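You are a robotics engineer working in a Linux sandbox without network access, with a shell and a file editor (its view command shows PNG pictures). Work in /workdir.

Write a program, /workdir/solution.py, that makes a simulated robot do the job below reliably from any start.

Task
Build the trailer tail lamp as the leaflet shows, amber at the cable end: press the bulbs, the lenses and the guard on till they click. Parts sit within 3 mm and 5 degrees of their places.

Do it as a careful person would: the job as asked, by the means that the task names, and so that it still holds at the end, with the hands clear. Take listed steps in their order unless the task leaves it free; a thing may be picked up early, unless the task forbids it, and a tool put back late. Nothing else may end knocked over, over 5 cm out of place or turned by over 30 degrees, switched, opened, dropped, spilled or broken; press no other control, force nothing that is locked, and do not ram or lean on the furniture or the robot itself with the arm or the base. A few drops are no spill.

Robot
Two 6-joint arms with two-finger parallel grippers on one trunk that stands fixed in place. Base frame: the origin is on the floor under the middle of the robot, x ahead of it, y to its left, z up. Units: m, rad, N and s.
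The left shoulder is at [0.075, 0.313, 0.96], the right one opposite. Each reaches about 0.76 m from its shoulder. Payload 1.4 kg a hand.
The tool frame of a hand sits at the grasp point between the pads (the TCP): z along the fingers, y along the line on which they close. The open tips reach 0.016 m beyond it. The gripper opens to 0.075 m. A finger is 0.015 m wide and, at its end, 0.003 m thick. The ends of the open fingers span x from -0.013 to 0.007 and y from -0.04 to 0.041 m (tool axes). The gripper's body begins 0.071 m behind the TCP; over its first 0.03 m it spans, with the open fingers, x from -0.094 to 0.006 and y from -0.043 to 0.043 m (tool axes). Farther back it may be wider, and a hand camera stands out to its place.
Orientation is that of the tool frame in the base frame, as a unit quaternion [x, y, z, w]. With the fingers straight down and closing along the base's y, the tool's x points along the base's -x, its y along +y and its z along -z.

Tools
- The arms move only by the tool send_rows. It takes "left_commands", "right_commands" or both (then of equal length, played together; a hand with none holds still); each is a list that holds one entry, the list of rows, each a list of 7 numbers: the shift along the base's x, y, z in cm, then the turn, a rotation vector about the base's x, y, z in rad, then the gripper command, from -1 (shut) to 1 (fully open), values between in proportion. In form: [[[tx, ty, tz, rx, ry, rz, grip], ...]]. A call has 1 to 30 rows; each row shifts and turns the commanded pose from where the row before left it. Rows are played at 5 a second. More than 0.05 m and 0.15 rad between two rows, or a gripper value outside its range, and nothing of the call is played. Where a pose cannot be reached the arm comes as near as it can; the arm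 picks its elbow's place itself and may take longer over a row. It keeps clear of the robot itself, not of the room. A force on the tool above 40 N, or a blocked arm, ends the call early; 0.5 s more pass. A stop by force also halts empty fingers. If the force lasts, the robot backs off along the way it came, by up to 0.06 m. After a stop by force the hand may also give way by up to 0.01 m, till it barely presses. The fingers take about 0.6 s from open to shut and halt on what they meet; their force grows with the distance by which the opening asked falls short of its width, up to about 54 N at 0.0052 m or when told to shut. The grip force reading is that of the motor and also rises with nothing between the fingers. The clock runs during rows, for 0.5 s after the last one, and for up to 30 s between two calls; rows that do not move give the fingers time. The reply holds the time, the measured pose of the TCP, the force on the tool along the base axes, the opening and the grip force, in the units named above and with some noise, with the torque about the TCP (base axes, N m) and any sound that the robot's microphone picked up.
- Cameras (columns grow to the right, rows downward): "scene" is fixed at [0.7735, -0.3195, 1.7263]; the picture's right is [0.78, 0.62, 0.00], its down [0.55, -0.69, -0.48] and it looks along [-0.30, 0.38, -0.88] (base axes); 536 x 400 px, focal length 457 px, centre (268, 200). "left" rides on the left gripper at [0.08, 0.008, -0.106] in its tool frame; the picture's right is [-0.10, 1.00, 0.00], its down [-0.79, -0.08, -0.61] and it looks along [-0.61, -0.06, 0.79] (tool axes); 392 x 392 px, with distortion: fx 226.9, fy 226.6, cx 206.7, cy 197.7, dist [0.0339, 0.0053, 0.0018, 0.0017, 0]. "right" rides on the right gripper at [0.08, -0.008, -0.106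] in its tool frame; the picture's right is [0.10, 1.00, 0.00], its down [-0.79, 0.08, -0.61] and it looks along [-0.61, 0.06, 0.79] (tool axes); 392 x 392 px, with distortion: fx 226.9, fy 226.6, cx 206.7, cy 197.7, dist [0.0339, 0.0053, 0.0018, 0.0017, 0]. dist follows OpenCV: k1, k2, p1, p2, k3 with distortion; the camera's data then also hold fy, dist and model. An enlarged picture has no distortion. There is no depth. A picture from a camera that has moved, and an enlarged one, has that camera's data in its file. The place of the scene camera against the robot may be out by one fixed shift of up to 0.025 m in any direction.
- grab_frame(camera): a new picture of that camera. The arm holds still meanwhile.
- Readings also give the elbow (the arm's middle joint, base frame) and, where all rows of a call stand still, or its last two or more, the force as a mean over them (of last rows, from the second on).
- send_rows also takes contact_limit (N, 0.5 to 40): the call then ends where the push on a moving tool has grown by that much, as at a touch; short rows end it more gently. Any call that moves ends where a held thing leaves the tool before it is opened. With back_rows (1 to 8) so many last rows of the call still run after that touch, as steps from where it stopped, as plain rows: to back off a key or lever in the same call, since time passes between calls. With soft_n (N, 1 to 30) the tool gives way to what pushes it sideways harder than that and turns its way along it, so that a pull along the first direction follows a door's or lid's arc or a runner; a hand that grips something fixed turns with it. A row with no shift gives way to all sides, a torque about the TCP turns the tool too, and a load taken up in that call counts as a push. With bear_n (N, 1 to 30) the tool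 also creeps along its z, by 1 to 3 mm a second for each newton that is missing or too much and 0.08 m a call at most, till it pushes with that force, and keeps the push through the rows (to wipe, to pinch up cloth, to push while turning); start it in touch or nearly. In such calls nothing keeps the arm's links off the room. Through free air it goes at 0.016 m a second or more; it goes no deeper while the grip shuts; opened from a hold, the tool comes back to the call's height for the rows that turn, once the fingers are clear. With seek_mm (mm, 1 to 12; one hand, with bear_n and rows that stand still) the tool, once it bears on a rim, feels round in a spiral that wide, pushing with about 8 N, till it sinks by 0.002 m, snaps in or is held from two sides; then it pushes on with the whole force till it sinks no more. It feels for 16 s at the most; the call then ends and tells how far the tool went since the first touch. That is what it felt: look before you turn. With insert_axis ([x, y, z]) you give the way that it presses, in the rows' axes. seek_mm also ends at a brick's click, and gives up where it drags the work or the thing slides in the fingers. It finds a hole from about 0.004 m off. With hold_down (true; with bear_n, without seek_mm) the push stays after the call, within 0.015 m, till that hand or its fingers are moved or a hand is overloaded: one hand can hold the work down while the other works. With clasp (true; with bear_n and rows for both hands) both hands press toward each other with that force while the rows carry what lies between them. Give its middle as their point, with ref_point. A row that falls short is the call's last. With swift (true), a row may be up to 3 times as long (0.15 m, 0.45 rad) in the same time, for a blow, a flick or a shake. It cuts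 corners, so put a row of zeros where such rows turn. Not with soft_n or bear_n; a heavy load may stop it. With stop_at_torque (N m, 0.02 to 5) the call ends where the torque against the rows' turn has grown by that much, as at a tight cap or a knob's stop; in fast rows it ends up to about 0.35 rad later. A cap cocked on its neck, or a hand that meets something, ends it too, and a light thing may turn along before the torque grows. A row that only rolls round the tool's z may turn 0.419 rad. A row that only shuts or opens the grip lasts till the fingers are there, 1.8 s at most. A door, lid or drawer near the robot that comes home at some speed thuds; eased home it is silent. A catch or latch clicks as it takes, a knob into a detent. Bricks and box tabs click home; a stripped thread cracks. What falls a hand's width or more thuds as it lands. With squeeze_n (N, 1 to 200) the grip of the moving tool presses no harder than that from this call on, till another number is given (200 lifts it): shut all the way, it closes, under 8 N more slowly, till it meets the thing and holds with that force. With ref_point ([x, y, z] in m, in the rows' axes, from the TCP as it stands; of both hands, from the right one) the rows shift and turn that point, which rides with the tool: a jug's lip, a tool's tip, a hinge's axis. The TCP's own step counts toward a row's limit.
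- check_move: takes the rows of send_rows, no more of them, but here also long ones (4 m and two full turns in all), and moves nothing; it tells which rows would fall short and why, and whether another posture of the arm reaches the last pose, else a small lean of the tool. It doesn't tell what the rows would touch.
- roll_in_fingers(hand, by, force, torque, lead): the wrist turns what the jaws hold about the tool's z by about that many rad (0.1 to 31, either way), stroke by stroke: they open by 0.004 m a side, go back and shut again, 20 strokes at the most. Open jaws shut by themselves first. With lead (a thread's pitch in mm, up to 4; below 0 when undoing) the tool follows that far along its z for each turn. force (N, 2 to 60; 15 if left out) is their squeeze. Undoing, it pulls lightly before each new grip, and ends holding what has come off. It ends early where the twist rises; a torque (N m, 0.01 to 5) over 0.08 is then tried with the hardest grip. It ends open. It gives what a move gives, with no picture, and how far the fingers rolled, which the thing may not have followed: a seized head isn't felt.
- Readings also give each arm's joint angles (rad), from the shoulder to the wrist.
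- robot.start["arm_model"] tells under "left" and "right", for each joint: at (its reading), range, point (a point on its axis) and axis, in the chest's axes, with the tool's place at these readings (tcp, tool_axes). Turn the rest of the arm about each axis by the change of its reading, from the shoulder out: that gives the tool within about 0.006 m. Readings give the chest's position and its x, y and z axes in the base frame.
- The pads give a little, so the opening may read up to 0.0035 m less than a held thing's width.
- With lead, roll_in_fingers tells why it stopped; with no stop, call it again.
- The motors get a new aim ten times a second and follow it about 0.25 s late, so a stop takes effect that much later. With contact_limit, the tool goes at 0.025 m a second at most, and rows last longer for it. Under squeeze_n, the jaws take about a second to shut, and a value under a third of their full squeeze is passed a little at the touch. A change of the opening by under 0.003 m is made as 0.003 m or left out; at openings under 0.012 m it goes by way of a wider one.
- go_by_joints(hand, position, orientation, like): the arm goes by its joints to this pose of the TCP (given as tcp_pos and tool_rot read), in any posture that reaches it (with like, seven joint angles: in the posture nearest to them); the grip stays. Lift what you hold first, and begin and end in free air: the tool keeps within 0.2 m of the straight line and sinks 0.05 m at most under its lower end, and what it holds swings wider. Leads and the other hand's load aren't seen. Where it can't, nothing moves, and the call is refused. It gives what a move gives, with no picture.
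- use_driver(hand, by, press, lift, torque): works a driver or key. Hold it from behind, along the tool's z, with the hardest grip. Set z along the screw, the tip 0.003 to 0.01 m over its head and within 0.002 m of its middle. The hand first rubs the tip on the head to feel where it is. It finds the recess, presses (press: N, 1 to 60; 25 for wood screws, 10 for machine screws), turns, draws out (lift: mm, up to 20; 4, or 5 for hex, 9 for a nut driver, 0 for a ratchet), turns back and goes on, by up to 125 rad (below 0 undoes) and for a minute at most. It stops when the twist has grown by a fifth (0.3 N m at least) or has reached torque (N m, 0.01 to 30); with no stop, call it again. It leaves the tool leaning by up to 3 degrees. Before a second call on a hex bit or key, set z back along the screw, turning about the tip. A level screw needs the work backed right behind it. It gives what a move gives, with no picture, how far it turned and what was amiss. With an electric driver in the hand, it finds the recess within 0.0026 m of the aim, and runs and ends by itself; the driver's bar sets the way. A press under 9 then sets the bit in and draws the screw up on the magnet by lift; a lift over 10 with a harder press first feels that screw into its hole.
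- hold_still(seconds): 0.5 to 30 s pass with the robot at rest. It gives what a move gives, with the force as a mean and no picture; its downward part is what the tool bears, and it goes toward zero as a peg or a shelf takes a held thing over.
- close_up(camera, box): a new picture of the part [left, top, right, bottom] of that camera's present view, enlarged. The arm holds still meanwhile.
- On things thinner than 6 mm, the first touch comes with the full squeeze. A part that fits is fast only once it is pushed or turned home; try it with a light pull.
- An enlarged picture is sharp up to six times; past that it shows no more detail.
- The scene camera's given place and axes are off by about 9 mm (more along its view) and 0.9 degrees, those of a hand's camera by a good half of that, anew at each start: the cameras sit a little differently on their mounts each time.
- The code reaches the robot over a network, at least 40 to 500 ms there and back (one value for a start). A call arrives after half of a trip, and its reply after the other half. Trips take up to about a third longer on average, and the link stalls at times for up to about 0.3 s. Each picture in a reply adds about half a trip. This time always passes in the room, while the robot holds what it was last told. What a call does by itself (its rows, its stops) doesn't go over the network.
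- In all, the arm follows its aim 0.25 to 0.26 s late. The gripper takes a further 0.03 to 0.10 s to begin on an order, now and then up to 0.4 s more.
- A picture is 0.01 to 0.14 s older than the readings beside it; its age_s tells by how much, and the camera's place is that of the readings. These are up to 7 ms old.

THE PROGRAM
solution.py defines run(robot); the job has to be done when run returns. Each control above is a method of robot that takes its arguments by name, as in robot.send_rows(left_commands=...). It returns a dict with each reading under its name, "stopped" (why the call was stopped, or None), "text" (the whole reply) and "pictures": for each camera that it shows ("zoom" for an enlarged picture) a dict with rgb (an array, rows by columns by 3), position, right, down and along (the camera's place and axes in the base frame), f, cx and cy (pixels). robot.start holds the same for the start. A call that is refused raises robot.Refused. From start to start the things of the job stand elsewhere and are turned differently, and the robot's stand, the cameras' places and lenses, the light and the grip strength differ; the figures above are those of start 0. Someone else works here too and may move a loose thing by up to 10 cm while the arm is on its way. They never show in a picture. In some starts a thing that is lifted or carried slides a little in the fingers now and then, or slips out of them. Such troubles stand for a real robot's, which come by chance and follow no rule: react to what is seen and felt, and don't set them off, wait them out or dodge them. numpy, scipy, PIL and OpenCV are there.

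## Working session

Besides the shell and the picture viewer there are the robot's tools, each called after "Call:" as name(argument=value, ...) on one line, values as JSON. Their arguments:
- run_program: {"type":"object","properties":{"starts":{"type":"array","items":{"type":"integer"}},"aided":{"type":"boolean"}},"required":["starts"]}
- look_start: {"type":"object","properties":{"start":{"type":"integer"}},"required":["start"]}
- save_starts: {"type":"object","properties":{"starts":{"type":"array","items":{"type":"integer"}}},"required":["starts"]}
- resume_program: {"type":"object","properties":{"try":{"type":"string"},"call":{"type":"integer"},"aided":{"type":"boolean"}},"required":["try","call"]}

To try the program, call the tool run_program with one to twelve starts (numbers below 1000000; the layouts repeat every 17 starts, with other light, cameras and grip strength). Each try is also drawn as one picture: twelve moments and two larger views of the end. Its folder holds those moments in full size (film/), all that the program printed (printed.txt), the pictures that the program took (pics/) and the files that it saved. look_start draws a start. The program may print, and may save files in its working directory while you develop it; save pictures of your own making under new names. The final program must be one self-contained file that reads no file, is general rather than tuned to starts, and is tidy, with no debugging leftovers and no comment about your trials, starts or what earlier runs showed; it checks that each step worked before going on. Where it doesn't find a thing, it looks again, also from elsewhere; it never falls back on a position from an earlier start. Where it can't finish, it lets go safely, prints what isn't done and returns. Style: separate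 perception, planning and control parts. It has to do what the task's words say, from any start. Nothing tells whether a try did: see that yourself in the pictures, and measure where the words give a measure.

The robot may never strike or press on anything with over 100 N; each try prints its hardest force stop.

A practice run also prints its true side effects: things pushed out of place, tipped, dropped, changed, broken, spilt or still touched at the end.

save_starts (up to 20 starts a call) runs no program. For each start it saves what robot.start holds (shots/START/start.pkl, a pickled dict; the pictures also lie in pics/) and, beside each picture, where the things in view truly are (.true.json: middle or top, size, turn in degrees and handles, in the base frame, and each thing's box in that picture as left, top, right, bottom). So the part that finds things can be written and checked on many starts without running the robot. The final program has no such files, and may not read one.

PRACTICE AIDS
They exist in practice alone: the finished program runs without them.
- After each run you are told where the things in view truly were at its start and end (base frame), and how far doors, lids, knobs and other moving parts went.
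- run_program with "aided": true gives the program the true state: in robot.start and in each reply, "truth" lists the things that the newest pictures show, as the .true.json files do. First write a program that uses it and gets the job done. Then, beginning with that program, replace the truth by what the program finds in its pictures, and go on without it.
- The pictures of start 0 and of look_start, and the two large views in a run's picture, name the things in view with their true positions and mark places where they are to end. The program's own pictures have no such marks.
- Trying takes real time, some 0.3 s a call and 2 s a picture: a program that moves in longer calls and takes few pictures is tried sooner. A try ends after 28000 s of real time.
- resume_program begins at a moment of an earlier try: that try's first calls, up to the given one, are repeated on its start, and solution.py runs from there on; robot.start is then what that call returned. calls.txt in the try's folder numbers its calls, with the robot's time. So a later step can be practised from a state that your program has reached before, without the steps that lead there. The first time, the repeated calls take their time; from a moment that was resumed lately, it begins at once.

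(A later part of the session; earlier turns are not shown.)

```bash
cd /workdir; ls -la src dev runs | head -100; cat src/p0_head.py src/p1_geometry.py src/p2_kinematics.py
```

```text
dev:
total 136
drwxr-xr-x  3 agent agent 4096 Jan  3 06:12 .
drwxr-xr-x 11 agent agent 4096 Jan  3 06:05 ..
drwxr-xr-x  2 agent agent 4096 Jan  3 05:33 __pycache__
-rw-r--r--  1 agent agent 4953 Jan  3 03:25 core.py
-rw-r--r--  1 agent agent 6185 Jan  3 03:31 edge.py
-rw-r--r--  1 agent agent 1574 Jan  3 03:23 kin0.py
-rw-r--r--  1 agent agent  660 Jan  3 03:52 layouts.py
-rw-r--r--  1 agent agent 2152 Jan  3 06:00 lib.py
-rw-r--r--  1 agent agent 1631 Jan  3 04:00 shapefit.py
-rw-r--r--  1 agent agent  576 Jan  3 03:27 show.py
-rw-r--r--  1 agent agent  889 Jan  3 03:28 t1.py
-rw-r--r--  1 agent agent 3162 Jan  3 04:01 t10.py
-rw-r--r--  1 agent agent 1160 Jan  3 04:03 t11.py
-rw-r--r--  1 agent agent  941 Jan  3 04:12 t12.py
-rw-r--r--  1 agent agent 1386 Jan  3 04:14 t13.py
-rw-r--r--  1 agent agent 1187 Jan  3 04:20 t14.py
-rw-r--r--  1 agent agent  907 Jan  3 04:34 t15.py
-rw-r--r--  1 agent agent 1051 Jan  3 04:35 t16.py
-rw-r--r--  1 agent agent  287 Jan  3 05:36 t17.py
-rw-r--r--  1 agent agent  316 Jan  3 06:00 t18.py
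-rw-r--r--  1 agent agent  711 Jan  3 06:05 t19.py
-rw-r--r--  1 agent agent 1294 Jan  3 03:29 t2.py
-rw-r--r--  1 agent agent 1822 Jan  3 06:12 t20.py
-rw-r--r--  1 agent agent 1564 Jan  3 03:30 t3.py
-rw-r--r--  1 agent agent 1532 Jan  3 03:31 t4.py
-rw-r--r--  1 agent agent 2388 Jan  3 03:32 t5.py
-rw-r--r--  1 agent agent  494 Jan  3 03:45 t6.py
-rw-r--r--  1 agent agent 1913 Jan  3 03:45 t7.py
-rw-r--r--  1 agent agent 1668 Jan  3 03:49 t8.py
-rw-r--r--  1 agent agent  888 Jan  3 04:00 t9.py
-rw-r--r--  1 agent agent 4180 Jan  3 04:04 xp.py

runs:
total 136
drwxr-xr-x 34 agent agent 4096 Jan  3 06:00 .
drwxr-xr-x 11 agent agent 4096 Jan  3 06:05 ..
drwxr-xr-x  4 agent agent 4096 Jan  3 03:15 002_start0
drwxr-xr-x  4 agent agent 4096 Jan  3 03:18 003_start0
drwxr-xr-x  4 agent agent 4096 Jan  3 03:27 004_start0
drwxr-xr-x  4 agent agent 4096 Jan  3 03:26 004_start1
drwxr-xr-x  4 agent agent 4096 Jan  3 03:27 004_start9
drwxr-xr-x  4 agent agent 4096 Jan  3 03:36 005_start9
drwxr-xr-x  4 agent agent 4096 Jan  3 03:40 006_start9
drwxr-xr-x  4 agent agent 4096 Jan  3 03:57 007_start1
drwxr-xr-x  4 agent agent 4096 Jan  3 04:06 008_start1
drwxr-xr-x  4 agent agent 4096 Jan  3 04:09 009_start9
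drwxr-xr-x  4 agent agent 4096 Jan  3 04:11 010_start9
drwxr-xr-x  4 agent agent 4096 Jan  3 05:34 011_start8
drwxr-xr-x  4 agent agent 4096 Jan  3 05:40 012_start8
drwxr-xr-x  4 agent agent 4096 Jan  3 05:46 013_start8
drwxr-xr-x  4 agent agent 4096 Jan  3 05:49 014_start8
drwxr-xr-x  4 agent agent 4096 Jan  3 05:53 015_start17
drwxr-xr-x  4 agent agent 4096 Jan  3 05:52 015_start18
drwxr-xr-x  4 agent agent 4096 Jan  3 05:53 015_start19
drwxr-xr-x  4 agent agent 4096 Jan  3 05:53 015_start20
drwxr-xr-x  4 agent agent 4096 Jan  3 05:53 015_start21
drwxr-xr-x  4 agent agent 4096 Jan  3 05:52 015_start22
drwxr-xr-x  4 agent agent 4096 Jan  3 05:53 015_start23
drwxr-xr-x  4 agent agent 4096 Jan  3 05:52 015_start24
drwxr-xr-x  4 agent agent 4096 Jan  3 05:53 015_start25
drwxr-xr-x  4 agent agent 4096 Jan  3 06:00 016_start26
drwxr-xr-x  4 agent agent 4096 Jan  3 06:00 016_start27
drwxr-xr-x  4 agent agent 4096 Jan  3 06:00 016_start28
drwxr-xr-x  4 agent agent 4096 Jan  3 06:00 016_start29
drwxr-xr-x  4 agent agent 4096 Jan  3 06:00 016_start30
drwxr-xr-x  4 agent agent 4096 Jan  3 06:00 016_start31
drwxr-xr-x  4 agent agent 4096 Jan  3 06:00 016_start32
drwxr-xr-x  4 agent agent 4096 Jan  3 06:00 016_start33

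src:
total 68
drwxr-xr-x  2 agent agent  4096 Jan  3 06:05 .
drwxr-xr-x 11 agent agent  4096 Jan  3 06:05 ..
-rw-r--r--  1 agent agent   545 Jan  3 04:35 p0_head.py
-rw-r--r--  1 agent agent  4277 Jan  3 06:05 p1_geometry.py
-rw-r--r--  1 agent agent  5461 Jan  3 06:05 p2_kinematics.py
-rw-r--r--  1 agent agent 14935 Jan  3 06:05 p3a_camera.py
-rw-r--r--  1 agent agent  6432 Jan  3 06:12 p3b_shapes.py
-rw-r--r--  1 agent agent  4465 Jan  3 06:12 p3c_parts.py
-rw-r--r--  1 agent agent  5079 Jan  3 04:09 p5a_arm.py
"""Builds the trailer tail lamp: reflectors, bulbs, lenses and the stone guard.

The file has five parts: geometry, kinematics, perception, planning and control, followed by the job.
Poses are 4 x 4 matrices. The world frame is the base frame, pinned to the bench by the lamp housing.
"""
import functools
import itertools
from dataclasses import dataclass, field

import cv2
import numpy as np
from scipy import ndimage
from scipy.optimize import least_squares
from scipy.spatial import ConvexHull
from scipy.spatial.transform import Rotation


# ======================================================================================================
# Geometry. Most functions also take stacks of angles and poses.
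# ======================================================================================================

UP = np.array([0.0, 0.0, 1.0])
BENCH_Z = 0.74


def rot_about(axis, angle):
    m = np.zeros((*np.shape(angle), 3, 3))
    i, j = (axis + 1) % 3, (axis + 2) % 3
    m[..., axis, axis] = 1
    m[..., i, i] = m[..., j, j] = np.cos(angle)
    m[..., j, i], m[..., i, j] = np.sin(angle), -np.sin(angle)
    return m


rot_x, rot_y, rot_z = (functools.partial(rot_about, axis) for axis in range(3))


def rot_exp(vector):
    return cv2.Rodrigues(np.array(vector, float))[0]


def rot_log(matrix):
    return Rotation.from_matrix(matrix).as_rotvec()


def pose(rot=np.eye(3), at=(0, 0, 0)):
    m = np.zeros((*np.broadcast_shapes(rot.shape[:-2], np.shape(at)[:-1]), 4, 4))
    m[..., :3, :3], m[..., :3, 3], m[..., 3, 3] = rot, at, 1
    return m


def turned(rot, vector):
    return (rot @ np.asarray(vector, float)[..., None])[..., 0]


def inverse(m):
    back = m[..., :3, :3].swapaxes(-1, -2)
    return pose(back, -turned(back, m[..., :3, 3]))


def apply(m, points):
    points = np.asarray(points, float)
    return points @ m[..., :3, :3].swapaxes(-1, -2) + (m[..., None, :3, 3] if points.ndim > 1 else m[..., :3, 3])


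def shifted(m, by):
    return pose(m[..., :3, :3], m[..., :3, 3] + by)


def twist(x):
    """The pose with shift x[:3] and rotation vector x[3:6]."""
    return pose(rot_exp(x[3:6]), x[:3])


def untwist(m):
    return np.concatenate([m[..., :3, 3], rot_log(m[..., :3, :3])], -1)


def blend(a, b, t):
    turn = rot_log(b[:3, :3] @ a[:3, :3].T)
    return pose(rot_exp(turn * t) @ a[:3, :3], a[:3, 3] + t * (b[:3, 3] - a[:3, 3]))


def gap(a, b):
    """The distance and the angle between two poses."""
    cosine = ((a[..., :3, :3] * b[..., :3, :3]).sum((-1, -2)) - 1) / 2
    return np.linalg.norm(a[..., :3, 3] - b[..., :3, 3], axis=-1), np.arccos(np.clip(cosine, -1, 1))


def unit(v):
    return v / (np.linalg.norm(v, axis=-1, keepdims=True) + 1e-12)


def angle_between(a, b):
    return np.arctan2(np.linalg.norm(np.cross(a, b)), np.dot(a, b))


def turn_between(a, b):
    """The shortest rotation that takes direction a to direction b."""
    return rot_exp(unit(np.cross(unit(a), unit(b))) * angle_between(a, b))


def heading(v):
    return np.arctan2(v[..., 1], v[..., 0])


def circle(count):
    return np.arange(count) * 2 * np.pi / count


def on_bench(x, y, yaw=0.0):
    return pose(rot_z(yaw), (x, y, BENCH_Z))


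def flat_distance(a, b):
    return np.hypot(a[0] - b[0], a[1] - b[1])


class Solid:
    """A convex body, given by points whose hull it is."""

    def __init__(self, points, planes=None):
        self.points = np.asarray(points, float)
        self.planes = np.unique(np.round(ConvexHull(points).equations, 7), axis=0) if planes is None else planes
        self.low, self.high = self.points.min(0), self.points.max(0)

    @classmethod
    def box(cls, xs, ys, zs):
        return cls(list(itertools.product(xs, ys, zs)))

    @classmethod
    def round(cls, profile, x=0.0):
        """A body of revolution about the vertical through (x, 0), from its (radius, height) pairs."""
        return cls([(x + r * np.cos(a), r * np.sin(a), z) for r, z in profile for a in circle(16)])

    def placed(self, m):
        normals = self.planes[:, :3] @ m[:3, :3].T
        return Solid(apply(m, self.points), np.c_[normals, self.planes[:, 3] - normals @ m[:3, 3]])

    def distance(self, points):
        """A lower bound of each point's distance; below zero inside."""
        return (points @ self.planes[:, :3].T + self.planes[:, 3]).max(-1)

    def hides(self, points, eye):
        """Which points the body hides from the eye."""
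        length = np.linalg.norm(eye - points, axis=1)
        slope = (eye - points) @ self.planes[:, :3].T / length[:, None]
        slope[np.abs(slope) < 1e-9] = 1e-9
        t = -(points @ self.planes[:, :3].T + self.planes[:, 3]) / slope
        enter, leave = np.where(slope < 0, t, -9).max(1), np.where(slope > 0, t, 9).min(1)
        return (leave > np.maximum(enter, 0) + 0.0015) & (enter < length)


# ======================================================================================================
# Kinematics: the arm as it is read, and the arm as the pictures show it to be
# ======================================================================================================

SIDES = ("left", "right")
ARM_FOOT = {"left": np.array([0.06, 0.3, 0.96]), "right": np.array([0.06, -0.3, 0.96])}
SHOULDER, UPPER_ARM, FOREARM, WRIST, ELBOW_BEND = 0.02, 0.264, 0.25224, 0.074, 0.2402
TOOL = np.array([0.044, 0.0, 0.1663])
# Joints: azimuth, shoulder, elbow, wrist pitch, wrist yaw, roll.
JOINT_LOW = np.array([-2.0, -1.536, ELBOW_BEND + 0.1, -1.536, -1.536, -2.059])
JOINT_HIGH = np.array([2.0, 2.059, 3.054, 1.536, 1.536, 2.059])
BACKLASH = np.array([0.0029, 0.001, 0.0002, 0.0005, 0.0013, 0.0009])
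PARKED = {side: np.array([1.35 * np.sign(foot[1]), -0.1, 1.7, 1.3, 0, 0]) for side, foot in ARM_FOOT.items()}


def hand_rot(azimuth, tilt):
    """The fingers lean by tilt towards azimuth and close across it; the camera looks that way too."""
    return rot_z(azimuth) @ rot_y(np.pi - tilt)


def link_pitches(q):
    return np.cumsum(q[..., 1:4], -1) - (0, ELBOW_BEND, 0)


def skeleton(side, q):
    """A point on each joint's axis, the axes, and the pose of the TCP."""
    plane, pitch = rot_z(q[..., 0]), link_pitches(q)
    steps = np.zeros((*q.shape, 3))
    steps[..., 1, 0] = SHOULDER
    steps[..., 2:5, ::2] = np.stack([np.sin(pitch), np.cos(pitch)], -1) * [[UPPER_ARM], [FOREARM], [WRIST]]
    points = ARM_FOOT[side] + np.cumsum(steps, -2) @ plane.swapaxes(-1, -2)
    wrist = plane @ rot_y(pitch[..., 2])
    hand = wrist @ rot_x(q[..., 4]) @ rot_z(q[..., 5])
    axes = np.stack([plane[..., 2], *[plane[..., 1]] * 3, wrist[..., 0], hand[..., 2]], -2)
    return points, axes, pose(hand, points[..., 5, :] + hand @ TOOL)


def forward(side, q):
    return skeleton(side, q)[2]


def backward(side, m):
    """The joint angles for a pose of the TCP; not numbers if it is too far."""
    w = apply(m, -TOOL) - ARM_FOOT[side]
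    azimuth = heading(w)
    r = rot_z(-azimuth) @ m[..., :3, :3]
    pitch = np.arctan2(r[..., 0, 2], r[..., 2, 2]) % (2 * np.pi)
    x, z = np.hypot(w[..., 0], w[..., 1]) - SHOULDER - WRIST * np.sin(pitch), w[..., 2] - WRIST * np.cos(pitch)
    cosine = (x * x + z * z - UPPER_ARM ** 2 - FOREARM ** 2) / (2 * UPPER_ARM * FOREARM)
    bend = np.arccos(np.where(np.abs(cosine) <= 1, cosine, np.nan))
    shoulder = np.arctan2(x, z) - np.arctan2(FOREARM * np.sin(bend), UPPER_ARM + FOREARM * np.cos(bend))
    elbow = bend + ELBOW_BEND
    return np.stack([azimuth, shoulder, elbow, pitch - shoulder - elbow,
                     -np.arcsin(np.clip(r[..., 1, 2], -1, 1)), np.arctan2(r[..., 1, 0], r[..., 1, 1])], -1)


def joint_room(q):
    """How far the joints are from their nearest end."""
    return np.nan_to_num(np.minimum(q - JOINT_LOW, JOINT_HIGH - q).min(-1), nan=-1.0)


class ArmModel:
    """Maps joint readings to true poses; it learns from pictures of the housing."""

    # Expected sizes of: joint zeros (6), sag (3), the foot's pose (6), the camera's mount (6).
    SPREAD = np.r_[0.004, 0.015, 0.015, 0.05, 0.015, 0.06, [0.008] * 3,
                   [0.03] * 3, 0.012, 0.015, 0.03, [0.004] * 3, [0.006] * 3]
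    # The shares of the upper arm, the forearm and the hand in the weight about each joint.
    LEVERS = np.array([[0, 0.5, 0, 0, 0, 0], [0, 0.4, 0.75, 0, 0, 0], [0, 0.1, 0.25, 1, 0, 0]])

    def __init__(self, side, mount):
        self.side, self.given_mount = side, mount
        self.sightings = []
        self.adopt(np.zeros(len(self.SPREAD)))

    def adopt(self, x):
        self.x = x
        self.foot = pose(at=ARM_FOOT[self.side]) @ twist(x[9:15]) @ pose(at=-ARM_FOOT[self.side])
        self.mount = self.given_mount @ twist(x[15:21])

    def share_trunk(self, other):
        """Takes the trunk's place from the other arm's model."""
        moved = untwist(pose(at=-ARM_FOOT[self.side]) @ other.foot @ pose(at=ARM_FOOT[self.side]))
        self.adopt(np.r_[self.x[:9], moved, self.x[15:]])

    def offsets(self, q):
        return self.x[:6] + np.sin(link_pitches(q)) @ self.LEVERS * np.r_[0, self.x[6:9], 0, 0]

    def tcp(self, q):
        return self.foot @ forward(self.side, q + self.offsets(q))

    def camera(self, q):
        return self.tcp(q) @ self.mount

    def joints(self, m):
        """The readings at which the TCP truly has this pose."""
        q = backward(self.side, inverse(self.foot) @ m)
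        return q - self.offsets(q - self.x[:6])

    def learn(self, q, housing, seen, covariance):
        """Takes in that at readings q the housing had the pose seen in the camera's frame."""
        tcp = apply(inverse(self.camera(q) @ seen), self.tcp(q)[:3, 3])
        lever = np.eye(6)
        lever[:3, 3:] = np.cross(np.eye(3), tcp)
        unmodelled = lever @ np.diag([0.0005] * 3 + [0.002] * 3) ** 2 @ lever.T
        self.sightings.append((q, housing, seen, np.linalg.cholesky(np.linalg.inv(covariance + unmodelled)).T))
        self.adopt(least_squares(self.misfit, self.x, x_scale=self.SPREAD, max_nfev=8).x)

    def misfit(self, x):
        self.adopt(x)
        q, housing, seen, weight = map(np.array, zip(*self.sightings))
        errors = turned(weight, untwist(inverse(self.camera(q) @ seen) @ housing))
        errors /= (1 + (errors ** 2).sum(1, keepdims=True) / 40) ** 0.25
        return np.r_[errors.ravel(), x / self.SPREAD]
```

```bash
cd /workdir; cat src/p3a_camera.py src/p3b_shapes.py
```

```text
# ======================================================================================================
# Perception, 1: pictures, and fitting the outline of a shape to them
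# ======================================================================================================

# From the logarithms of red, green and blue to redness, blueness and (with less weight) brightness.
HUE_AXES = np.float32([[0.5, -0.25, 0.06], [-0.5, -0.25, 0.06], [0, 0.5, 0.06]])
EDGE_BORDER = 70


def given_pose(picture):
    u, _, v = np.linalg.svd(np.array([picture["right"], picture["down"], picture["along"]], float).T)
    return pose(u @ v, picture["position"])


def stitch(tiles):
    """One picture from enlarged parts of a camera's view."""
    f = min(tile["f"] for tile in tiles)
    spans = [(np.array([[0, 0], tile["rgb"].shape[1::-1]]) - (tile["cx"], tile["cy"])) * f / tile["f"] for tile in tiles]
    low, high = np.min(spans, (0, 1)), np.max(spans, (0, 1))
    rgb = np.zeros((*np.floor(high - low).astype(int)[::-1], 3), np.uint8)
    for tile, span in zip(tiles, spans):
        k = f / tile["f"]
        corner = np.maximum(np.floor(span[0] - low).astype(int), 0)
        part = rgb[corner[1]:int(span[1, 1] - low[1]) + 1, corner[0]:int(span[1, 0] - low[0]) + 1]
        part[:] = cv2.warpAffine(np.ascontiguousarray(tile["rgb"], np.uint8),
                                 np.c_[k * np.eye(2), span[0] - low - corner + (k - 1) / 2], part.shape[1::-1],
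                                 flags=cv2.INTER_CUBIC, borderMode=cv2.BORDER_REPLICATE)
    return dict(tiles[0], rgb=rgb, f=f, cx=-low[0], cy=-low[1])


class View:
    """An undistorted picture, with its camera's pose and the bodies of the hand that stand in it."""

    def __init__(self, picture, arm=None, q=None, blinds=()):
        self.given, self.arm, self.q, self.blinds = given_pose(picture), arm, q, blinds
        self.f = picture["f"]
        self.centre = np.array([picture["cx"], picture["cy"]]) - 0.5
        self.rgb = np.ascontiguousarray(picture["rgb"], np.uint8)
        self.size = np.array(self.rgb.shape[1::-1])
        if picture.get("dist") is not None:
            lens = np.array([[self.f, 0, self.centre[0]], [0, picture["fy"], self.centre[1]], [0, 0, 1]])
            ideal = np.array([[self.f, 0, self.centre[0]], [0, self.f, self.centre[1]], [0, 0, 1]])
            maps = cv2.initUndistortRectifyMap(lens, np.array(picture["dist"], float), None, ideal,
                                               tuple(map(int, self.size)), cv2.CV_32FC1)
            self.rgb = cv2.remap(self.rgb, *maps, cv2.INTER_CUBIC, borderMode=cv2.BORDER_REPLICATE)
        light = np.log(self.rgb.astype(np.float32) + 20)
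        self.maps = {"grey": np.sqrt(self.rgb.astype(np.float32) / 255).mean(2), "colour": light @ HUE_AXES}
        self.edge_maps = {}
        self.locate(self.given if arm is None else arm.camera(q))

    def locate(self, camera):
        self.pose, self.from_world, self.eye = camera, inverse(camera), camera[:3, 3]

    def project(self, points):
        c = apply(self.from_world, points)
        return self.f * c[..., :2] / np.maximum(c[..., 2:], 1e-3) + self.centre

    def rays(self, pixels):
        flat = (np.asarray(pixels, float) - self.centre) / self.f
        return unit(np.concatenate([flat, np.ones_like(flat[..., :1])], -1)) @ self.pose[:3, :3].T

    def at_height(self, pixels, z):
        rays = self.rays(pixels)
        return self.eye + rays * (z - self.eye[2]) / np.minimum(rays[..., 2:], -1e-3)

    def scale(self, point):
        """Pixels per metre at a point."""
        return self.f / max(apply(self.from_world, point)[2], 0.02)

    def shows(self, points, solids=(), border=3):
        pixels, local = self.project(points), apply(self.from_world, points)
        seen = ((pixels > border) & (pixels < self.size - 1 - border)).all(1) & (local[:, 2] > 0.02)
        for solid in self.blinds:
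            seen[seen] = ~solid.hides(local[seen], np.zeros(3))
        for solid in solids:
            seen[seen] = ~solid.hides(points[seen], self.eye)
        return seen

    def sample(self, name, pixels):
        pixels = pixels.astype(np.float32)
        return cv2.remap(self.maps[name], pixels[..., 0], pixels[..., 1], cv2.INTER_LINEAR,
                         borderMode=cv2.BORDER_REPLICATE)

    def edges(self, name, shrink, contrast):
        """A shrunk map's slopes, and its edges as the cosine and sine of twice their direction; all saturate."""
        if (name, shrink, contrast) not in self.edge_maps:
            image = cv2.resize(self.maps[name], None, fx=shrink, fy=shrink, interpolation=cv2.INTER_AREA)
            gy, gx = np.gradient(np.atleast_3d(cv2.GaussianBlur(image, (0, 0), 0.8)) / contrast, axis=(0, 1))
            energy = (gx * gx + gy * gy).sum(2) + 0.25
            maps = (np.tanh(gx[..., 0] / 3), np.tanh(gy[..., 0] / 3),
                    (gx * gx - gy * gy).sum(2) / energy, 2 * (gx * gy).sum(2) / energy)
            self.edge_maps[name, shrink, contrast] = [np.pad(m, EDGE_BORDER) for m in maps]
        return self.edge_maps[name, shrink, contrast]


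# An outline is an array with one row per point: its place, its tangent, and the way to its brighter side
# (zero if either side may be the brighter).

def ring(radius, z, count, outward=0, x=0.0):
    out = rot_z(circle(count))[..., 0]
    return np.c_[out * radius + (x, 0, z), np.cross(UP, out), out * outward]


def line(a, b, count, bright=(0, 0, 0)):
    a, b = np.array(a, float), np.array(b, float)
    t = 0.05 + 0.9 * (np.arange(count)[:, None] + 0.5) / count
    return np.c_[a + t * (b - a), np.tile(unit(b - a), (count, 1)), np.tile(bright, (count, 1))]


def oblong(xs, ys, z, counts, outward=0):
    return np.concatenate(
        [line((xs[0], y, z), (xs[1], y, z), counts[0], (0, s * outward, 0)) for y, s in zip(ys, (-1, 1))]
        + [line((x, ys[0], z), (x, ys[1], z), counts[1], (s * outward, 0, 0)) for x, s in zip(xs, (-1, 1))])


def silhouette(profile, eye, step):
    """The outline, as seen from the eye, of a convex body of revolution given by (radius, height) pairs."""
    points = np.concatenate([ring(r, z, 48)[:, :3] for r, z in profile])
    along = unit(points.mean(0) - eye)
    right = unit(np.cross(along, np.eye(3)[np.abs(along).argmin()]))
    local = (points - eye) @ np.array([right, np.cross(along, right), along]).T
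    flat = local[:, :2] / local[:, 2:] * local[:, 2].mean()
    corners = ConvexHull(flat).vertices
    corners = np.r_[corners, corners[0]]
    way = np.r_[0, np.cumsum(np.linalg.norm(np.diff(flat[corners], axis=0), axis=1))]
    marks = np.arange(step / 2, way[-1], step)
    here, ahead = (np.array([np.interp(s, way, column) for column in points[corners].T]).T for s in (marks, marks + 1e-4))
    return np.c_[here, unit(ahead - here), 0 * here]


def facing(outline, eye, least=0.0):
    """The points of a ring that lie on the eye's side of its axis."""
    out = unit(outline[:, :3] * (1, 1, 0))
    return outline[(unit(eye - outline[:, :3]) * out).sum(1) > least]


def unhidden(outline, solids, eye):
    for solid in solids:
        outline = outline[~solid.hides(outline[:, :3], eye)]
    return outline


def find_edges(view, name, pixels, normals, signs, reach):
    """For each pixel, the offset along its normal of the best edge within reach, and that edge's slope."""
    step = max(0.5, reach / 16)
    s = np.arange(-reach - 4 * step, reach + 4.01 * step, step)
    along = pixels[:, None] + s[None, :, None] * normals[:, None]
    across = max(1.5, 2 * step) * normals[:, None, ::-1] * (1, -1)
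    profile = sum(view.sample(name, along + k * across) for k in (-1, 0, 1)) / 3
    slope = ndimage.gaussian_filter1d(profile, 1.4, axis=1, order=1) / step
    if slope.ndim == 3:
        slope = np.linalg.norm(slope, axis=2)
    else:
        slope = np.where(signs[:, None] == 0, np.abs(slope), slope * signs[:, None])
    inner = slope[:, 1:-1]
    merit = np.maximum(inner, 0) ** 0.7 * np.exp(-0.5 * (s[1:-1] / (0.6 * reach + 0.5)) ** 2)
    merit[(inner < slope[:, :-2]) | (inner <= slope[:, 2:])] = 0
    rows, best = np.arange(len(pixels)), merit.argmax(1) + 1
    a, b, c = slope[rows, best - 1], slope[rows, best], slope[rows, best + 1]
    offset = s[best] + step * np.clip(0.5 * (a - c) / np.minimum(a - 2 * b + c, -1e-9), -1, 1)
    return offset, np.where(merit.max(1) > 0, b * 2 * step, 0)


def outline_in(view, outline, m, solids):
    """The visible points of an outline at pose m: their rows, pixels, normals and bright sides."""
    outline = outline[view.shows(apply(m, outline[:, :3]), solids)]
    pixels = view.project(apply(m, outline[:, :3]))
    tangents = unit(view.project(apply(m, outline[:, :3] + 1e-4 * outline[:, 3:6])) - pixels)
    normals = tangents[:, ::-1] * (-1, 1)
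    bright = view.project(apply(m, outline[:, :3] + 1e-4 * outline[:, 6:9])) - pixels
    return outline, pixels, normals, np.sign(np.round((bright * normals).sum(1), 9))


@dataclass
class Fit:
    pose: np.ndarray
    covariance: np.ndarray
    support: float      # the share of the visible outline that lies on edges of the picture
    count: int          # the number of such points


def fit_outline(views, shape, start, spread, reaches, solids=(), prior=None):
    """Moves a shape from start till its outline lies on the pictures' edges.

    spread: how far the pose may be from prior, as three shifts and three turns in the world's axes.
    reaches: how far to look for edges in each round, in metres at the shape.
    """
    m, prior = start, start if prior is None else prior
    root = np.kron(np.eye(2), prior[:3, :3]) / np.array(spread)[:, None]
    stiffness = root.T @ root
    information, support, count = stiffness, 0.0, 0
    for reach in reaches:
        matches = []
        for view in views:
            for name, outline in shape.outlines(apply(inverse(m), view.eye)):
                rows, pixels, normals, signs = outline_in(view, outline, m, solids)
                if len(rows):
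                    width = max(1.5, reach * view.scale(apply(m, rows[:, :3].mean(0))))
                    offsets, slopes = find_edges(view, name, pixels, normals, signs, width)
                    matches.append((view, rows[:, :3], pixels + offsets[:, None] * normals, normals, signs,
                                    np.clip(slopes / shape.contrast, 0, 1), width))
        if not matches:
            return Fit(m, np.linalg.inv(stiffness), 0.0, 0)
        for _ in range(4):
            information, pull = stiffness.copy(), stiffness @ untwist(inverse(prior) @ m)
            good = []
            for view, points, targets, normals, signs, weights, width in matches:
                error, jacobian = edge_errors(view, m, points, targets, normals)
                error -= 0.25 * signs   # bright areas bloom a little
                noise = max(0.35, 0.2 * width)
                weight = weights ** 2 / (1 + (error / noise) ** 2) / noise ** 2 / 4
                information += jacobian.T @ (jacobian * weight[:, None])
                pull += jacobian.T @ (weight * error)
                good.append((np.abs(error) < max(0.8, 0.35 * width)) & (weights > 0.4))
            m = m @ twist(-np.linalg.solve(information, pull))
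        support, count = np.concatenate(good).mean(), int(np.concatenate(good).sum())
    return Fit(m, np.linalg.inv(information), support, count)


def edge_errors(view, m, points, targets, normals):
    """The distances in pixels of a shape's points from their edges, and how they change with its pose."""
    local = view.from_world @ m
    c = apply(local, points)
    flat = c[:, :2] / c[:, 2:]
    error = ((view.f * flat + view.centre - targets) * normals).sum(1)
    gradient = (view.f / c[:, 2:] * np.c_[normals, -(flat * normals).sum(1)]) @ local[:3, :3]
    return error, np.c_[gradient, np.cross(points, gradient)]


def slide_outline(view, shape, m, reach, solids=()):
    """Slides a shape's outline across the picture by up to reach (m); gives the best pose and its merit."""
    name, outline = shape.outlines(apply(inverse(m), view.eye))[0]
    rows, pixels, normals, signs = outline_in(view, outline, m, solids)
    if len(rows) < 12:
        return m, 0.0
    centre = apply(m, rows[:, :3].mean(0))
    shrink = min(1.0, 0.7 ** round(np.log(800 / view.scale(centre)) / np.log(0.7)))
    span = min(int(reach * view.scale(centre) * shrink) + 1, EDGE_BORDER - 1)
    slope_x, slope_y, cosine, sine = view.edges(name, shrink, shape.contrast)
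    merit = 0
    for (u, v), (nx, ny), sign in zip(np.round((pixels + 0.5) * shrink - 0.5).astype(int) + EDGE_BORDER, normals, signs):
        window = np.s_[v - span:v + span + 1, u - span:u + span + 1]
        if sign:
            merit = merit + sign * (nx * slope_x[window] + ny * slope_y[window])
        else:
            merit = merit + (nx * nx - ny * ny) * cosine[window] + 2 * nx * ny * sine[window]
    shift = (np.array(np.unravel_index(merit.argmax(), merit.shape))[::-1] - span) / shrink
    turn = turn_between(centre - view.eye, view.rays(view.project(centre) + shift))
    return pose(at=view.eye) @ pose(turn) @ pose(at=-view.eye) @ m, merit.max() / len(rows)


def match_plan(view, plan, centre, radius, yaws, count):
    """The poses at which the picture, laid flat at the plan's height, looks most like the plan."""
    half = int(radius / plan.step) + plan.image.shape[1] // 2
    lens = np.array([[view.f, 0, view.centre[0]], [0, view.f, view.centre[1]], [0, 0, 1]])
    grid = np.array([[plan.step, 0, -half * plan.step], [0, plan.step, -half * plan.step], [0, 0, plan.height], [0, 0, 1]])
    blur = 0.7 * plan.step * view.f / (1.4 * (view.eye[2] - BENCH_Z))
    blurred = cv2.GaussianBlur(view.maps["colour"], (0, 0), max(0.5, blur))
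    grain = np.random.default_rng(0).normal(0, 0.02, (2 * half, 2 * half, 3)).astype(np.float32)
    peaks = []
    for yaw in yaws:
        frame = on_bench(*centre[:2], yaw)
        flat = cv2.warpPerspective(blurred, lens @ (view.from_world @ frame)[:3] @ grid, (2 * half, 2 * half),
                                   flags=cv2.WARP_INVERSE_MAP | cv2.INTER_LINEAR, borderMode=cv2.BORDER_REPLICATE)
        merit = cv2.matchTemplate(flat + grain, plan.image, cv2.TM_CCOEFF_NORMED)
        rows, columns = np.nonzero((merit > 0.15) & (merit == cv2.dilate(merit, np.ones((7, 7), np.uint8))))
        middles = (np.c_[columns, rows] + np.array(plan.image.shape[1::-1]) // 2 - half) * plan.step
        poses = frame @ pose(at=np.c_[middles, 0 * rows])
        seen = view.shows(poses[:, :3, 3] + UP * plan.height) & (np.hypot(*middles.T) < radius)
        peaks += zip(merit[rows, columns][seen], poses[seen])
    best = []
    for _, m in sorted(peaks, key=lambda peak: -peak[0]):
        if not any(np.less(gap(m, other), (0.015, 0.2)).all() for other in best):
            best.append(m)
            if len(best) == count:
                break
    return best


# ======================================================================================================
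# Perception, 2: the shapes of the parts and of the hand
# ======================================================================================================

# Colours, as their differences in redness, blueness and brightness from the bench.
METAL, PAPER, BLACK, ORANGE = (-0.1, 0.17, 0.0), (-0.08, 0.13, 0.05), (-0.1, 0.17, -0.25), (0.4, -0.3, -0.15)


class Plan:
    """A coarse picture of a shape from above, painted from boxes: (x range, y range, colour)."""

    def __init__(self, half_size, height, step, boxes):
        self.height, self.step = height, step
        xs, ys = (np.arange(-round(half / step), round(half / step) + 1) * step for half in half_size)
        self.image = np.zeros((len(ys), len(xs), 3), np.float32)
        for box_x, box_y, colour in boxes:
            cover_x, cover_y = (np.clip(np.minimum(v - low, high - v) / step + 0.5, 0, 1)
                                for v, (low, high) in ((xs, box_x), (ys, box_y)))
            self.image += np.outer(cover_y, cover_x)[..., None] * (colour - self.image)
        self.image = cv2.GaussianBlur(self.image, (0, 0), 1.0)

    @classmethod
    def spot(cls, radius, height, colour):
        side = (-0.85 * radius, 0.85 * radius)
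        return cls((1.9 * radius, 1.9 * radius), height, radius / 5, [(side, side, colour)])


class Shape:
    """What a kind of thing looks like. Its outlines(eye) are pairs of a picture map's name and an outline."""
    contrast = 0.02         # the step in that map which counts as a clear edge
    yaws = (0.0,)           # the turns at which its plans are tried
    rests = (pose(),)       # the poses in which it is laid out on the bench
    falls = ()              # the poses in which it may lie after a fall
    least_support = 0.6


class Housing(Shape):
    """Its origin is on the bench under the plate's middle; x runs away from the cable."""
    name, middle, size = "housing", (0, 0, 0.02), 0.2
    WELLS = (-0.102, -0.034, 0.034, 0.102)
    FLOOR, SOCKET_TOP, RIM = 0.020, 0.032, 0.034
    CABLE = [(x, 0, 0.011) for x in (-0.194, -0.19, -0.186)]
    contrast, least_support = 0.03, 0.75
    yaws, rests = circle(72), (pose(), pose(rot_z(np.pi)))
    solids = ([Solid.box((-0.16, 0.16), (-0.047, 0.047), (0, 0.0195)),
               Solid.box((-0.2, -0.16), (-0.008, 0.008), (0, 0.018))]
              + [Solid.round([(0.0322, 0), (0.0322, 0.0335)], x) for x in WELLS]
              + [Solid.box((s * 0.1384, s * 0.1536), (-0.027, 0.027), (0, 0.0315)) for s in (-1, 1)])
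    plans = [Plan((0.19, 0.065), 0.024, 0.004,
                  [((-0.16, 0.16), (-0.047, 0.047), BLACK)]
                  + [((x - 0.022, x + 0.022), (-0.043, -0.034), PAPER) for x in WELLS]
                  + [((x - 0.009, x + 0.009), (-0.009, 0.009), METAL) for x in WELLS])]

    def outlines(self, eye):
        labels = [oblong((x - 0.022, x + 0.022), (-0.043, -0.034), 0.0201, (10, 4), -1) for x in self.WELLS]
        slots = [oblong((x - 0.0076, x + 0.0076), (-0.0268, 0.0268), 0.032, (2, 8), -1) for x in (-0.146, 0.146)]
        plate = oblong((-0.16, 0.16), (-0.047, 0.047), 0.016, (40, 10), 1)
        towards = unit(eye - plate[:, :3])
        side_on = (towards * plate[:, 6:9]).sum(1)
        plate[side_on > 0, 2] = 0.003
        plate = plate[(side_on > -0.9 * towards[:, 2]) & (side_on < 0)]
        top = oblong((-0.156, 0.156), (-0.043, 0.043), self.FLOOR, (30, 8), 1)
        towards = unit(eye - top[:, :3])
        top = top[(towards * top[:, 6:9]).sum(1) < -1.1 * towards[:, 2]]
        low = unhidden(np.concatenate(labels + slots + [plate, top]), self.solids[2:], eye)
        sockets = [np.r_[ring(0.011, self.SOCKET_TOP, 24, -1, x), ring(0.0078, 0.0313, 16, 1, x)] for x in self.WELLS]
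        rims = np.concatenate([np.r_[ring(0.0322, self.RIM, 32, -1, x), ring(0.0287, self.RIM, 32, 1, x)]
                               for x in self.WELLS])
        return [("grey", np.concatenate([low, rims] + sockets))]


class Block(Shape):
    """The cork block for the bulbs. Its origin is on the bench under its middle; x runs along it."""
    name, middle, size = "block", (0, 0, 0.018), 0.13
    HOLES = (-0.084, -0.028, 0.028, 0.084)
    HOLE_FLOOR, TOP = 0.005, 0.018
    yaws = circle(90)[:45]
    solids = [Solid.box((-0.106, 0.106), (-0.022, 0.022), (0, TOP)),
              Solid.box((-0.126, 0.126), (-0.011, 0.011), (0, 0.003)),
              Solid.box((-0.121, 0.121), (-0.005, 0.005), (0, 0.006))]
    plans = [Plan((0.135, 0.032), TOP, 0.003,
                  [((-0.126, 0.126), (-0.011, 0.011), METAL), ((-0.106, 0.106), (-0.022, 0.022), (0.04, 0, -0.06))]
                  + [((x - 0.007, x + 0.007), (-0.007, 0.007), (0, 0.08, -0.3)) for x in HOLES])]

    def outlines(self, eye):
        tabs = unhidden(oblong((-0.126, 0.126), (-0.011, 0.011), 0.002, (56, 5)), self.solids[:1], eye)
        return [("colour", np.concatenate([oblong((-0.106, 0.106), (-0.022, 0.022), self.TOP, (24, 6)),
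                                           tabs[np.abs(tabs[:, 0]) > 0.106]]
                                          + [ring(0.0076, self.TOP, 16, 0, x) for x in self.HOLES]))]


class Leaflet(Shape):
    """Its origin is the middle of its face's lower edge; y runs to its back."""
    name, middle, size = "leaflet", (0, 0, 0), 0.3
    FACE = [(-0.21, 0, 0.002), (0.21, 0, 0.002), (0.21, 0.153, 0.265), (-0.21, 0.153, 0.265)]
    contrast, yaws = 0.03, circle(90)
    solids = [Solid(FACE + [(-0.21, 0.193, 0), (0.21, 0.193, 0)])]
    plans = [Plan((0.24, 0.035), 0.0, 0.005, [((-0.21, 0.21), (0, 0.035), PAPER)])]

    def outlines(self, eye):
        return [("colour", np.concatenate([line(self.FACE[k - 1], self.FACE[k], n) for k, n in enumerate((20, 40, 20))]))]


def hand_solids(width, margin=0.0):
    """The gripper's body and its fingers, in the tool frame."""
    body = Solid.box((-0.098, 0.007 + margin), (-0.047, 0.047), (-0.105, -0.064))
    sections = [(0.016 + margin, -0.009, 0.003), (-0.02, -0.037, 0.01), (-0.044, -0.06, 0.02), (-0.054, -0.096, 0.029),
                (-0.07, -0.096, 0.029)]
    return [body] + [Solid([(x, side * (width / 2 + y), z) for z, back, thick in pair
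                            for x in (back - margin, 0.006 + margin) for y in (-margin, thick + margin)])
                     for side in (-1, 1) for pair in zip(sections, sections[1:])]
```

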